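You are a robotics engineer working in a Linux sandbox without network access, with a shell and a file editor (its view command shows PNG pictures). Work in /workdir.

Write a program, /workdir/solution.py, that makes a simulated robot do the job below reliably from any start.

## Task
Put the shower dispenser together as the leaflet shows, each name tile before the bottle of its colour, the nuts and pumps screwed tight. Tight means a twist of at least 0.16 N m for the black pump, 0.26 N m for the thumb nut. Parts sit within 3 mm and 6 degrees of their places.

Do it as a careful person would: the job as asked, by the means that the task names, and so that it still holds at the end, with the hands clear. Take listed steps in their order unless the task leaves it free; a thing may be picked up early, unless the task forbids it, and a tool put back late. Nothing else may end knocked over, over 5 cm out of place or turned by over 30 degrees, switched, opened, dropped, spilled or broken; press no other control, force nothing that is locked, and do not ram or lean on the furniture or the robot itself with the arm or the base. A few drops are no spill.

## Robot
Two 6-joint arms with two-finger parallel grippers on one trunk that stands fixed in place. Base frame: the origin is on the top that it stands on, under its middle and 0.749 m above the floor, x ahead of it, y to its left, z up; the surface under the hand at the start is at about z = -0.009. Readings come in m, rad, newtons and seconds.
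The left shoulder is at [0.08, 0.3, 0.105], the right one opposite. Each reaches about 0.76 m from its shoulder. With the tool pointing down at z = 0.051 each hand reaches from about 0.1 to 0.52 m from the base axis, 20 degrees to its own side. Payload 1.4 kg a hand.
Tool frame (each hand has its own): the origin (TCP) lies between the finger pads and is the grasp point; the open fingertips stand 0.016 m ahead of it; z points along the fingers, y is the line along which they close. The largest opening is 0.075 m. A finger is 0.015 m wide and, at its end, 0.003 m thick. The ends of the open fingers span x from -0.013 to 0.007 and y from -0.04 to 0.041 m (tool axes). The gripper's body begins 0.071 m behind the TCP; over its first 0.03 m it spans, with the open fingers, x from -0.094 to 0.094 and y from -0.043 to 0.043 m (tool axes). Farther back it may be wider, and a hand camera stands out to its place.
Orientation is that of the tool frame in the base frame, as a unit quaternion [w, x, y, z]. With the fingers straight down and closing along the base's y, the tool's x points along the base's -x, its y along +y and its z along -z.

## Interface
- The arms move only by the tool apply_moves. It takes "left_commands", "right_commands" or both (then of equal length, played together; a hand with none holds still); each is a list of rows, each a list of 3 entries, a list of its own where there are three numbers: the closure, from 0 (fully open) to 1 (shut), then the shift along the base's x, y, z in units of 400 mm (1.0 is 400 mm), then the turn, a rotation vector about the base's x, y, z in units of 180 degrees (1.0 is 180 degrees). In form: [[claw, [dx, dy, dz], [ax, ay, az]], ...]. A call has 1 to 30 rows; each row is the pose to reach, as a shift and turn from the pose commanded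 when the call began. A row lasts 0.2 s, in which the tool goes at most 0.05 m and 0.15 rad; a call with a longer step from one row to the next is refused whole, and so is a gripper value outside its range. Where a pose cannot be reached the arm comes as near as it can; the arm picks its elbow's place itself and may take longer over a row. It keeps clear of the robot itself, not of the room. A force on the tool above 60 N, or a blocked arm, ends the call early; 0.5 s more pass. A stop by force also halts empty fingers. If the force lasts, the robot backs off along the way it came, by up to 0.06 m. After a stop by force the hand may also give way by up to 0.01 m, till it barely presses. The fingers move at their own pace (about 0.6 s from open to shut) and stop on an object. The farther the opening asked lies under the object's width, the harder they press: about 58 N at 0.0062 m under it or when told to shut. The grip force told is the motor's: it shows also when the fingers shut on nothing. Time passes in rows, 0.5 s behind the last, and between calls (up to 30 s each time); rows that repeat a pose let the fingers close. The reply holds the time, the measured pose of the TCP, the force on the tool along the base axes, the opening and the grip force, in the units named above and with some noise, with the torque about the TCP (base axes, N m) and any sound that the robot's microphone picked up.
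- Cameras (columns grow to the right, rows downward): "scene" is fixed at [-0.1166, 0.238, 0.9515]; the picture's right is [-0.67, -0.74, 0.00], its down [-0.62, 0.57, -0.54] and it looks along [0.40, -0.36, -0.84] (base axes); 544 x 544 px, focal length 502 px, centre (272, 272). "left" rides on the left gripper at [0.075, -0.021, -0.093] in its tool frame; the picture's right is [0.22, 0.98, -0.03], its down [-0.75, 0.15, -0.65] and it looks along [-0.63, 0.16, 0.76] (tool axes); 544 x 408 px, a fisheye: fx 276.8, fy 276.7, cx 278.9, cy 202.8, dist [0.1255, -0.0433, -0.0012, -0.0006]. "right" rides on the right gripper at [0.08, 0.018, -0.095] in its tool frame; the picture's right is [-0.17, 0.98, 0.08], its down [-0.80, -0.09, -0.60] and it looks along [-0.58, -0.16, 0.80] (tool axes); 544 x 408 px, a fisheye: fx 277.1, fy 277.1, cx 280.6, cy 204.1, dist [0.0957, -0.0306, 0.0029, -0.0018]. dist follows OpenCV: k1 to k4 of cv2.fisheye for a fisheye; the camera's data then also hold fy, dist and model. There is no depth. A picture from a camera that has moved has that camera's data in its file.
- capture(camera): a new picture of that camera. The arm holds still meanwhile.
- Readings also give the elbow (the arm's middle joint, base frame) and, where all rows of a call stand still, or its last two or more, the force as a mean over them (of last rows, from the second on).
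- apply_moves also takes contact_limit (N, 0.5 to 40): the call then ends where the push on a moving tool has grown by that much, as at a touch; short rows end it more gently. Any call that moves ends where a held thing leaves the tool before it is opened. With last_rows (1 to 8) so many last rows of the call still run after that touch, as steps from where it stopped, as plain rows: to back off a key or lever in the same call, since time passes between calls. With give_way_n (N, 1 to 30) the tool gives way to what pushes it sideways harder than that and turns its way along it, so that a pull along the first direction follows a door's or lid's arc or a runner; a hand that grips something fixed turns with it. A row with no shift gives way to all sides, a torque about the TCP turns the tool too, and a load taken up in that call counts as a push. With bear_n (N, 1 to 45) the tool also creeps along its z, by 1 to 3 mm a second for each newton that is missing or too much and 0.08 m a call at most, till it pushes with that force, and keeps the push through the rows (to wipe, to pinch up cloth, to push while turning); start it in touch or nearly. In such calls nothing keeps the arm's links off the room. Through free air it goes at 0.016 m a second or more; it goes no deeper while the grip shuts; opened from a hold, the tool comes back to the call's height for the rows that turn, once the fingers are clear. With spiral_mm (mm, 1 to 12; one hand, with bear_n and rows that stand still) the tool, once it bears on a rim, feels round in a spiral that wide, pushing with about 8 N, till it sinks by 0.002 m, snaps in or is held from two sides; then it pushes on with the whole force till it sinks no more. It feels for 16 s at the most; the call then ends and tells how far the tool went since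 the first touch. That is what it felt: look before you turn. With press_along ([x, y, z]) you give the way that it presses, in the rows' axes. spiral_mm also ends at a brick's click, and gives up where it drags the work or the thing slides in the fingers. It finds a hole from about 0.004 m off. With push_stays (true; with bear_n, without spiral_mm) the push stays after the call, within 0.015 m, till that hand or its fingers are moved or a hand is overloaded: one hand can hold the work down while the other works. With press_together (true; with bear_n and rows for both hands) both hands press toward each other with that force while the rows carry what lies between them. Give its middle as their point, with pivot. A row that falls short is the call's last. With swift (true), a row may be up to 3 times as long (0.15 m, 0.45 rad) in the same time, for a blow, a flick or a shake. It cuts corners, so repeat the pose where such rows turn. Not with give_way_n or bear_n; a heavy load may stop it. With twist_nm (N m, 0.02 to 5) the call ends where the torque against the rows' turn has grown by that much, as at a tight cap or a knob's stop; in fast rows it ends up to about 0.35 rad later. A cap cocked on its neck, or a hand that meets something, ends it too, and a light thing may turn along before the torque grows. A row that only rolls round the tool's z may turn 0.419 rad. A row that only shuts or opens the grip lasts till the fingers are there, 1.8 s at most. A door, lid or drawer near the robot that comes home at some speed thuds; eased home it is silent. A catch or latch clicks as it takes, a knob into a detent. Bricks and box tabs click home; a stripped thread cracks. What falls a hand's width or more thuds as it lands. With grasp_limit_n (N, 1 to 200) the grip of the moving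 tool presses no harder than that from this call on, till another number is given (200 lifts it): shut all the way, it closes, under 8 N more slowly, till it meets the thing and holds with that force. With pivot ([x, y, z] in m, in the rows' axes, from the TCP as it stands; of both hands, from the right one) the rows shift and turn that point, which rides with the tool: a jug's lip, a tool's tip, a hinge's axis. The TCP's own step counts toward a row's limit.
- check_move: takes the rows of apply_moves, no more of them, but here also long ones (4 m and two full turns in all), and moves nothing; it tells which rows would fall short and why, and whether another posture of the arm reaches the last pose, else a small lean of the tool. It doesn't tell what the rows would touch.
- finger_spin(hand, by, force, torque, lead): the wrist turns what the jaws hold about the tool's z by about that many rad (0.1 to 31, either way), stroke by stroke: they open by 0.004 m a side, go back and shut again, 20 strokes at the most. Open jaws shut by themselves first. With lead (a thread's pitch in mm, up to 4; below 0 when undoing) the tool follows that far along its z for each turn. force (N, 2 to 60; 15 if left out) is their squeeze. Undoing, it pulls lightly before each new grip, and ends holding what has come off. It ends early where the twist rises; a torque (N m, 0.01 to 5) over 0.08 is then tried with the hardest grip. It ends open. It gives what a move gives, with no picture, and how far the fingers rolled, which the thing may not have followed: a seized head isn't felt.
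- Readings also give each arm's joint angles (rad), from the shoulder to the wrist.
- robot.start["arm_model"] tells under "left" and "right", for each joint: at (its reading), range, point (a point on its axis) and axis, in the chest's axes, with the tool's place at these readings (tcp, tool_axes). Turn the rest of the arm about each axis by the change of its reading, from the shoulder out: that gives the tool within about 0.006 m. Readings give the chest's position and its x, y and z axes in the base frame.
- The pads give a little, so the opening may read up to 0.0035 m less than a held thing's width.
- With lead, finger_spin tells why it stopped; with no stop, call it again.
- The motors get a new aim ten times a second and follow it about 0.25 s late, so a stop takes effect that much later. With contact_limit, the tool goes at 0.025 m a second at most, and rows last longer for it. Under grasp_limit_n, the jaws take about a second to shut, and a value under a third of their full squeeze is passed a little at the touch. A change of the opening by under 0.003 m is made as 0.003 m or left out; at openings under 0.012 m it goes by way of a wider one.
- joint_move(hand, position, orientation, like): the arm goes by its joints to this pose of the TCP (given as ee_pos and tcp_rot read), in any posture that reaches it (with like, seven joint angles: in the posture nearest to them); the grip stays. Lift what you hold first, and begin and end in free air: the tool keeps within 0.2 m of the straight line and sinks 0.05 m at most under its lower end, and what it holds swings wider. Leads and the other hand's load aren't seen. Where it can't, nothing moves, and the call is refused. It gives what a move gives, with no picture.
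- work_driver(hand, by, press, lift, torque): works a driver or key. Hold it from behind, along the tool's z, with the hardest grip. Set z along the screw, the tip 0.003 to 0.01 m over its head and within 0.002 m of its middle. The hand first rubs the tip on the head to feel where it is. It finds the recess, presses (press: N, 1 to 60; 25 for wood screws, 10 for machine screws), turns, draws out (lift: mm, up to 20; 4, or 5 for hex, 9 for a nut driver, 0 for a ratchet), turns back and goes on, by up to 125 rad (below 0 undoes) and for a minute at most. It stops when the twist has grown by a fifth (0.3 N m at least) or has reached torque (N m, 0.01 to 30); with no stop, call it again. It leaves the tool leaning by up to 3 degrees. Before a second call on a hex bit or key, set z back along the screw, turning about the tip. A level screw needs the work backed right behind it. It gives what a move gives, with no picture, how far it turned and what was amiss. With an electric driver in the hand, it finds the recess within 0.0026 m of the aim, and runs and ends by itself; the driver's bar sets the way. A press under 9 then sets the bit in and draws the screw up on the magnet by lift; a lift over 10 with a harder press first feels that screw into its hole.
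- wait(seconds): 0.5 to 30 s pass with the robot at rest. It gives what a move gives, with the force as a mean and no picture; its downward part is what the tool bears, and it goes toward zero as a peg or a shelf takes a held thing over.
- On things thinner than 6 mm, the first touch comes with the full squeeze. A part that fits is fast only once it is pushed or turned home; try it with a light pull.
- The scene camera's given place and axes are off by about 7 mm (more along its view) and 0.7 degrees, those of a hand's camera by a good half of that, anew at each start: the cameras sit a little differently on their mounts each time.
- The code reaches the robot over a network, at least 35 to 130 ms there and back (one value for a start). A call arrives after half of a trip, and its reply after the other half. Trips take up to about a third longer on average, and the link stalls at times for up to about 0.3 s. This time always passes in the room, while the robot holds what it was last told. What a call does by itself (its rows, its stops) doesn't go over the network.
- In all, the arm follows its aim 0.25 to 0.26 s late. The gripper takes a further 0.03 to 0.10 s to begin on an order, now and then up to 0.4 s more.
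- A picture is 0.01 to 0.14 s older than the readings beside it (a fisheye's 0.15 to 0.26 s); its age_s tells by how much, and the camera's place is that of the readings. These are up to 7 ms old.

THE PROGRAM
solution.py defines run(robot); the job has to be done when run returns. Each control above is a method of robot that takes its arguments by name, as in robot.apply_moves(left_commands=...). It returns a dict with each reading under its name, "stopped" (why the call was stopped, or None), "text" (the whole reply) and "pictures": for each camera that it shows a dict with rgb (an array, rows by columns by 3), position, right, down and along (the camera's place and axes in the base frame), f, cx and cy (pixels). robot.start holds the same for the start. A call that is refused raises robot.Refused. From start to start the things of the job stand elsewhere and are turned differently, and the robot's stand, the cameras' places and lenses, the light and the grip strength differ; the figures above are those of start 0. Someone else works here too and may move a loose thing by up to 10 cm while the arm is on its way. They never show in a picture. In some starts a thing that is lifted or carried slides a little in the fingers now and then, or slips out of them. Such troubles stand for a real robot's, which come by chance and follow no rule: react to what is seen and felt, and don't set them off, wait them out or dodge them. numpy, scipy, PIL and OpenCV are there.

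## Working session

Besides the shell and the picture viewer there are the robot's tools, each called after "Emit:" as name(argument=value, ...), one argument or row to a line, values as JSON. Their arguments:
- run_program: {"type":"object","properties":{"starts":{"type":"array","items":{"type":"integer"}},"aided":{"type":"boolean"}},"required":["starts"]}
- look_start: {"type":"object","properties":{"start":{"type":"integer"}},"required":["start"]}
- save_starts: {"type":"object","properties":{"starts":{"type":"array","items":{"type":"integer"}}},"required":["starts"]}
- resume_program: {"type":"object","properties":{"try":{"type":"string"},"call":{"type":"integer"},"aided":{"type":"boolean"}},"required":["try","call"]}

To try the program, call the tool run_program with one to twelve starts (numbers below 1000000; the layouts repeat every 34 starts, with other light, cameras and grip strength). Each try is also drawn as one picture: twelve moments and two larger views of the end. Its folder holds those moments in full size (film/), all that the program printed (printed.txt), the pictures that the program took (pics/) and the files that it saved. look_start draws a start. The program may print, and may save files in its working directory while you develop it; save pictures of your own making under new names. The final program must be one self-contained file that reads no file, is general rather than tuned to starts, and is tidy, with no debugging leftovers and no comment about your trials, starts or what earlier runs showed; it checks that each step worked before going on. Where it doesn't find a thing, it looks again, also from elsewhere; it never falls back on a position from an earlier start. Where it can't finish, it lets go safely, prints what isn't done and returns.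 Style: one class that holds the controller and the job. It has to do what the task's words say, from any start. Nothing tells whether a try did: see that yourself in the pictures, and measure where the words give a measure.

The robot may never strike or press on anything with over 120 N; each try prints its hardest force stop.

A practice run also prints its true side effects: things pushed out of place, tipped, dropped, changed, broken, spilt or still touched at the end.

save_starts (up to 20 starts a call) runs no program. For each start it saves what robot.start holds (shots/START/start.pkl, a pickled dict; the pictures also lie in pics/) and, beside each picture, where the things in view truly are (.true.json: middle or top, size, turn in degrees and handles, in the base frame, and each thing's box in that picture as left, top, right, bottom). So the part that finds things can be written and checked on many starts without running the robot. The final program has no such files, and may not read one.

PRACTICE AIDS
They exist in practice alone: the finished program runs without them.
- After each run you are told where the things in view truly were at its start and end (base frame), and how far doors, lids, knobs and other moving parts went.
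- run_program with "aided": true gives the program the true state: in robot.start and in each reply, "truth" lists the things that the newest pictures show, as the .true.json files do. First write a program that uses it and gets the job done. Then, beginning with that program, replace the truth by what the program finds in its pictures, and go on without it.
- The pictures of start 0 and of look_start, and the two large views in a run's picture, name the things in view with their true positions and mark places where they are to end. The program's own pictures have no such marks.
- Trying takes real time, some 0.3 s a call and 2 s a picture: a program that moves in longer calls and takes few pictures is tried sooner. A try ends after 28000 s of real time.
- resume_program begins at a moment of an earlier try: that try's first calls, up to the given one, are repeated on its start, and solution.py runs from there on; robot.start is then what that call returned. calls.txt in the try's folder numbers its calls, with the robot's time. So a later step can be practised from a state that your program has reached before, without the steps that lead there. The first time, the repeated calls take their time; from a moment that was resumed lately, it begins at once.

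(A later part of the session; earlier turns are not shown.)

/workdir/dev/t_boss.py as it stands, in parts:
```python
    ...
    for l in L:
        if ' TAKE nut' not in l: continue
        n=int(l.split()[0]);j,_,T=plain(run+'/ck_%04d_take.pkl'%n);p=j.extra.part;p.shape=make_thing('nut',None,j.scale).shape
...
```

```bash
cd /workdir
for n in 1 2 26 22 6 10; do echo == $n; grep -h "DROP\|TAKE nut\|MISHAP\|SEARCH nut\|SEATED th" runs/041_start$n/log.txt | sed 's/ t[0-9]* / /; s/@.*//; s/MISHAP nut the nut is not in the fingers.*//; s/  */ /g' | grep -v "^[0-9]* *$\|bottle\|bar" | sed 's/TAKE nut//; s/SEARCH nut/S/; s/missing//; s/MISHAP nut/M/; s/DROP (.nut., .) row/D/' | cut -c1-72 | paste -sd'|' ; done
```

```text
== 1
468  right cost 3.9 lean -10 w26 [ 0.533 -0.291 -0. ] |478 D 6/15 [ 0.435 -0.206 0.126]|497  right cost 12.8 lean 10 w26 [ 0.145 -0.325 -0.001] |507 D 9/52 [ 0.198 -0.348 0.064]|604 S 36  2 -> 0|617  right cost 5.6 lean -30 w26 [ 0.507 -0.161 0.003] |779 UNSEATED thumb nut (-3 6) foot 121 yaw 27 tilt 141 want foot 128|779 M the nut does not sit in its place |794 S 3  1 -> 1|794 S 3  1 -> 1|794  right cost 7.9 lean 20 w26 [ 0.145 -0.295 -0.002] |828 M something keeps the nut from its place |849  right cost 5.2 lean -10 w26 [ 0.138 -0.463 -0.001] |861 M stopped in row 5 (right hand): the held thing left the tool; the c|946 S 36  2 -> 1|946 S 36  1 -> 0|959  right cost 4.5 lean -10 w26 [ 0.284 -0.115 0.121] |1000 SEATED thumb nut (1 -1) foot 128 yaw 5 tilt 180 want foot 128|1021  right cost 28.6 lean 145 w26 [ 0.19 -0.499 0.014] spot [ 0.481 -0.|1030 D 19/34 [ 0.354 -0.497 0.073]
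== 2
558  right cost 4.5 lean -10 w25 [ 0.407 -0.219 0. ] |568 D 8/13 [ 0.358 -0.21 0.148]|588  right cost 4.5 lean -10 w25 [ 0.343 -0.302 0. ] |598 D 10/12 [ 0.329 -0.228 0.14 ]|693 S 36  2 -> 0|706  right cost 12.2 lean -40 w25 [ 0.444 -0.187 0. ] |744 SEATED thumb nut (-0 0) foot 120 yaw 87 tilt 0 want foot 121|765  right cost 52.2 lean 145 w25 [ 0.444 -0.265 0.015] spot [ 0.225 -0.|776 D 30/36 [ 0.226 -0.397 0.067]|866 S 35  1 -> 0|873  right cost 6.2 lean -20 w25 [ 0.213 -0.378 -0.001] |881 D 8/24 [ 0.351 -0.285 0.14 ]|975 S 35  1 -> 0|982  left cost inf lean -0 w25 [ 0.399 -0.23 0.012] |982 M the nut is out of reach |998  left cost inf lean -0 w25 [ 0.399 -0.231 0.011] |998 M the nut is out of reach 
== 26
375  right cost 4.5 lean 20 w24 [ 0.1 -0.444 0.001] |384 D 28/29 [ 0.347 -0.423 0.135]|403  right cost 4.6 lean -10 w24 [ 0.203 -0.588 -0.001] |411 D 6/25 [ 0.236 -0.553 0.099]|497 S 32  2 -> 1|497 S 32  1 -> 0|514 SEATED thumb nut (0 1) foot 119 yaw -2 tilt 0 want foot 119|532  right cost 7.6 lean -80 w24 [ 0.199 -0.626 0.012] |544 D 12/34 [ 0.369 -0.524 0.231]|631 S 32  1 -> 1|631 S 32  1 -> 0|724 S 45  1 -> 1|724 S 45  1 -> 0|731  right cost 210.9 lean 80 w24 [ 0.377 -0.433 0.04 ] spot [0.303 0.00|756 M something keeps the fingers from the nut |771  right cost 221.6 lean 80 w24 [ 0.376 -0.433 0.038] spot [0.253 0.09|795 M something keeps the fingers from the nut |810  left cost inf lean -0 w24 [ 0.373 -0.433 0.039] |810 M the nut is out of reach 
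== 22
387  right cost 5.3 lean 20 w24 [ 0.166 -0.308 -0. ] |395 D 17/47 [ 0.284 -0.317 0.095]|415  right cost 5.6 lean -20 w24 [ 0.332 -0.403 0.001] |423 D 4/14 [ 0.374 -0.393 0.076]|513 S 34  2 -> 0|528  right cost 7.5 lean 20 w24 [ 0.283 -0.309 0. ] |542 M something keeps the fingers from the nut |556  right cost 9.2 lean -40 w24 [ 0.285 -0.31 0. ] |600 SEATED thumb nut (1 1) foot 116 yaw 166 tilt 0 want foot 117|617  right cost 35.2 lean 145 w24 [ 0.4 -0.408 0.014] spot [ 0.114 -0.49|620 M the nut is not where it was |635 S 3  1 -> 0|642  right cost 30.0 lean 145 w24 [ 0.463 -0.41 0.015] spot [ 0.17 -0.06|652 D 15/24 [ 0.331 -0.124 0.183]|739 S 34  1 -> 0|745  right cost 7.0 lean -65 w24 [ 0.167 -0.149 0.011] |756 D 27/31 [ 0.392 -0.312 0.172]
== 6
457  left cost 4.2 lean -10 w26 [ 0.446 0.002 -0.001] |467 D 10/19 [0.362 0.192 0.141]|488  left cost 4.5 lean -10 w26 [ 0.13 -0.052 -0.001] |495 D 4/22 [ 0.23 -0.007 0.115]|590 S 36  2 -> 1|590 S 36  1 -> 0|701 S 49  2 -> 0|714  left cost 37.1 lean 145 w26 [0.466 0.237 0.013] spot [0.365 0.444]|729  right cost 82.0 lean -80 w26 [ 0.267 -0.057 0.012] |745 M something keeps the fingers from the nut |762  right cost 76.0 lean -65 w26 [ 0.266 -0.058 0.013] |779 M something keeps the fingers from the nut |794  left cost 59.7 lean 54 w26 [ 0.264 -0.059 0.013] |842 SEATED thumb nut (-0 0) foot 126 yaw 212 tilt 0 want foot 127|938 S 36  1 -> 0|945  left cost 5.2 lean -65 w26 [0.365 0.44 0.013] |953 D 16/35 [0.474 0.303 0.095]|1049 S 36  1 -> 0|1057  left cost 4.8 lean -65 w26 [0.426 0.269 0.016] |1072 D 17/26 [0.438 0.066 0.166]
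== 10
525  right cost 3.9 lean -30 w28 [0.141 0.192 0.001] |539 D 14/19 [0.325 0.111 0.169]|558  left cost 4.3 lean -20 w28 [0.188 0.007 0.003] |567 D 7/32 [0.242 0.047 0.162]|720 S 31  2 -> 0|735  left cost inf lean -0 w28 [0.321 0.055 0.017] |735 M the nut is out of reach |751  right cost 163.5 lean -139 w28 [0.321 0.051 0.02 ] spot [ 0.186 -0.|768 M something keeps the fingers from the nut |785  right cost 149.6 lean -139 w28 [0.321 0.052 0.021] spot [ 0.19 -0.1|802 M something keeps the fingers from the nut |818  right cost 173.0 lean -139 w28 [0.321 0.05 0.02 ] spot [ 0.264 -0.2|835 M something keeps the fingers from the nut 
```

```bash
cd /workdir; cat > dev/t_sl.py <<'EOF'
import glob,re,numpy as np,collections
D=collections.defaultdict(list);N=collections.Counter()
for f in sorted(glob.glob('/workdir/runs/0[34][7-90-9]_start*/log.txt')):
    run=f.split('/')[3]
    if run[:3]<'037': continue
    kind=None
    for l in open(f):
        w=l.split()
        if len(w)>3 and w[2]=='TAKE': kind=w[3];lean=w[8];N[kind]+=1;drop=False
        elif len(w)>3 and w[2]=='take': kind=None
        elif 'DROP' in l: drop=True
        elif kind and len(w)>3 and w[2]=='held':
            v=np.array(re.sub(r'[\[\]|]',' ',l[l.index('['):]).split(),float)
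            if np.linalg.norm(v[:3])>4.5 or abs(v[4])>5: D[kind].append('%s#%s L%s(%.0f,%.0f,%.0f°)'%(run[1:3]+'/'+run[9:],w[0],lean,v[0],v[2],v[4]))
        elif kind and 'MISHAP' in l and ('not in the fingers' in l or 'left the tool' in l) and not drop and 'take check' not in l: D[kind].append('%s#%s L%s OUT'%(run[1:3]+'/'+run[9:],w[0],lean))
for k in D: print(k,N[k],' '.join(D[k]))
EOF
python dev/t_sl.py
```

```text
nut 148 37/16#332 L-10 OUT 38/5#313 L10(4,0,14°) 41/1#861 L-10 OUT 41/1#970 L-10(-2,-5,0°)
bottle 163 37/4#252 L-0(3,4,3°) 38/13#162 L-10(9,-1,8°) 38/13#176 L-10(-5,-4,-1°) 38/16#207 L-0(9,8,4°) 38/16#293 L-0(-2,6,0°) 39/14#223 L-30(0,5,-2°) 39/19#177 L-10(-2,12,-2°) 39/21#270 L-10(-0,5,-1°) 39/4#175 L-20(0,6,-2°) 40/23#212 L-40(12,14,-2°) 40/25#176 L-10(0,6,-1°) 40/25#207 L-10(0,12,-1°) 40/31#215 L-40(6,5,-1°) 41/13#214 L-10(4,-3,0°)
pump 177 37/4#637 L-70(7,2,-5°) 38/11#1619 L-70(0,-4,8°) 40/30#1223 L-80(-1,-2,10°)
tile 182 38/1#1384 L35(-6,11,3°) 38/10#1480 L-45(-7,-6,1°) 38/13#1703 L-35(6,-4,13°) 38/2#1568 L-35(4,-3,10°) 38/2#1589 L-45(-5,-5,2°) 38/5#1495 L-35(5,-4,13°) 38/6#1539 L25(-7,-3,-12°) 38/6#1572 L25(-6,8,0°) 38/9#1656 L-45 OUT 40/32#1579 L-15(-5,-0,-0°)
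bar 69 39/14#343 L-0 OUT 39/21#349 L-10(1,-0,5°) 41/10#419 L30(-1,-1,-5°) 41/13#343 L10 OUT
```

```bash
cd /workdir; ls; wc -l src/*.py
```

```text
build.py
data
dev
lay.py
lg.sh
m.py
pics
runs
shots
sm.sh
solution.py
src
start0
v
z.py
   116 src/00_geometry.py
   138 src/10_arm.py
   120 src/20_shapes.py
   109 src/25_parts.py
   150 src/30_vision.py
   133 src/35_calibration.py
   182 src/40_finding.py
    75 src/45_grips.py
   117 src/50_motion.py
    88 src/55_paths.py
   257 src/60_seeing.py
   101 src/65_planning.py
   268 src/70_handling.py
    99 src/80_job.py
  1953 total
```

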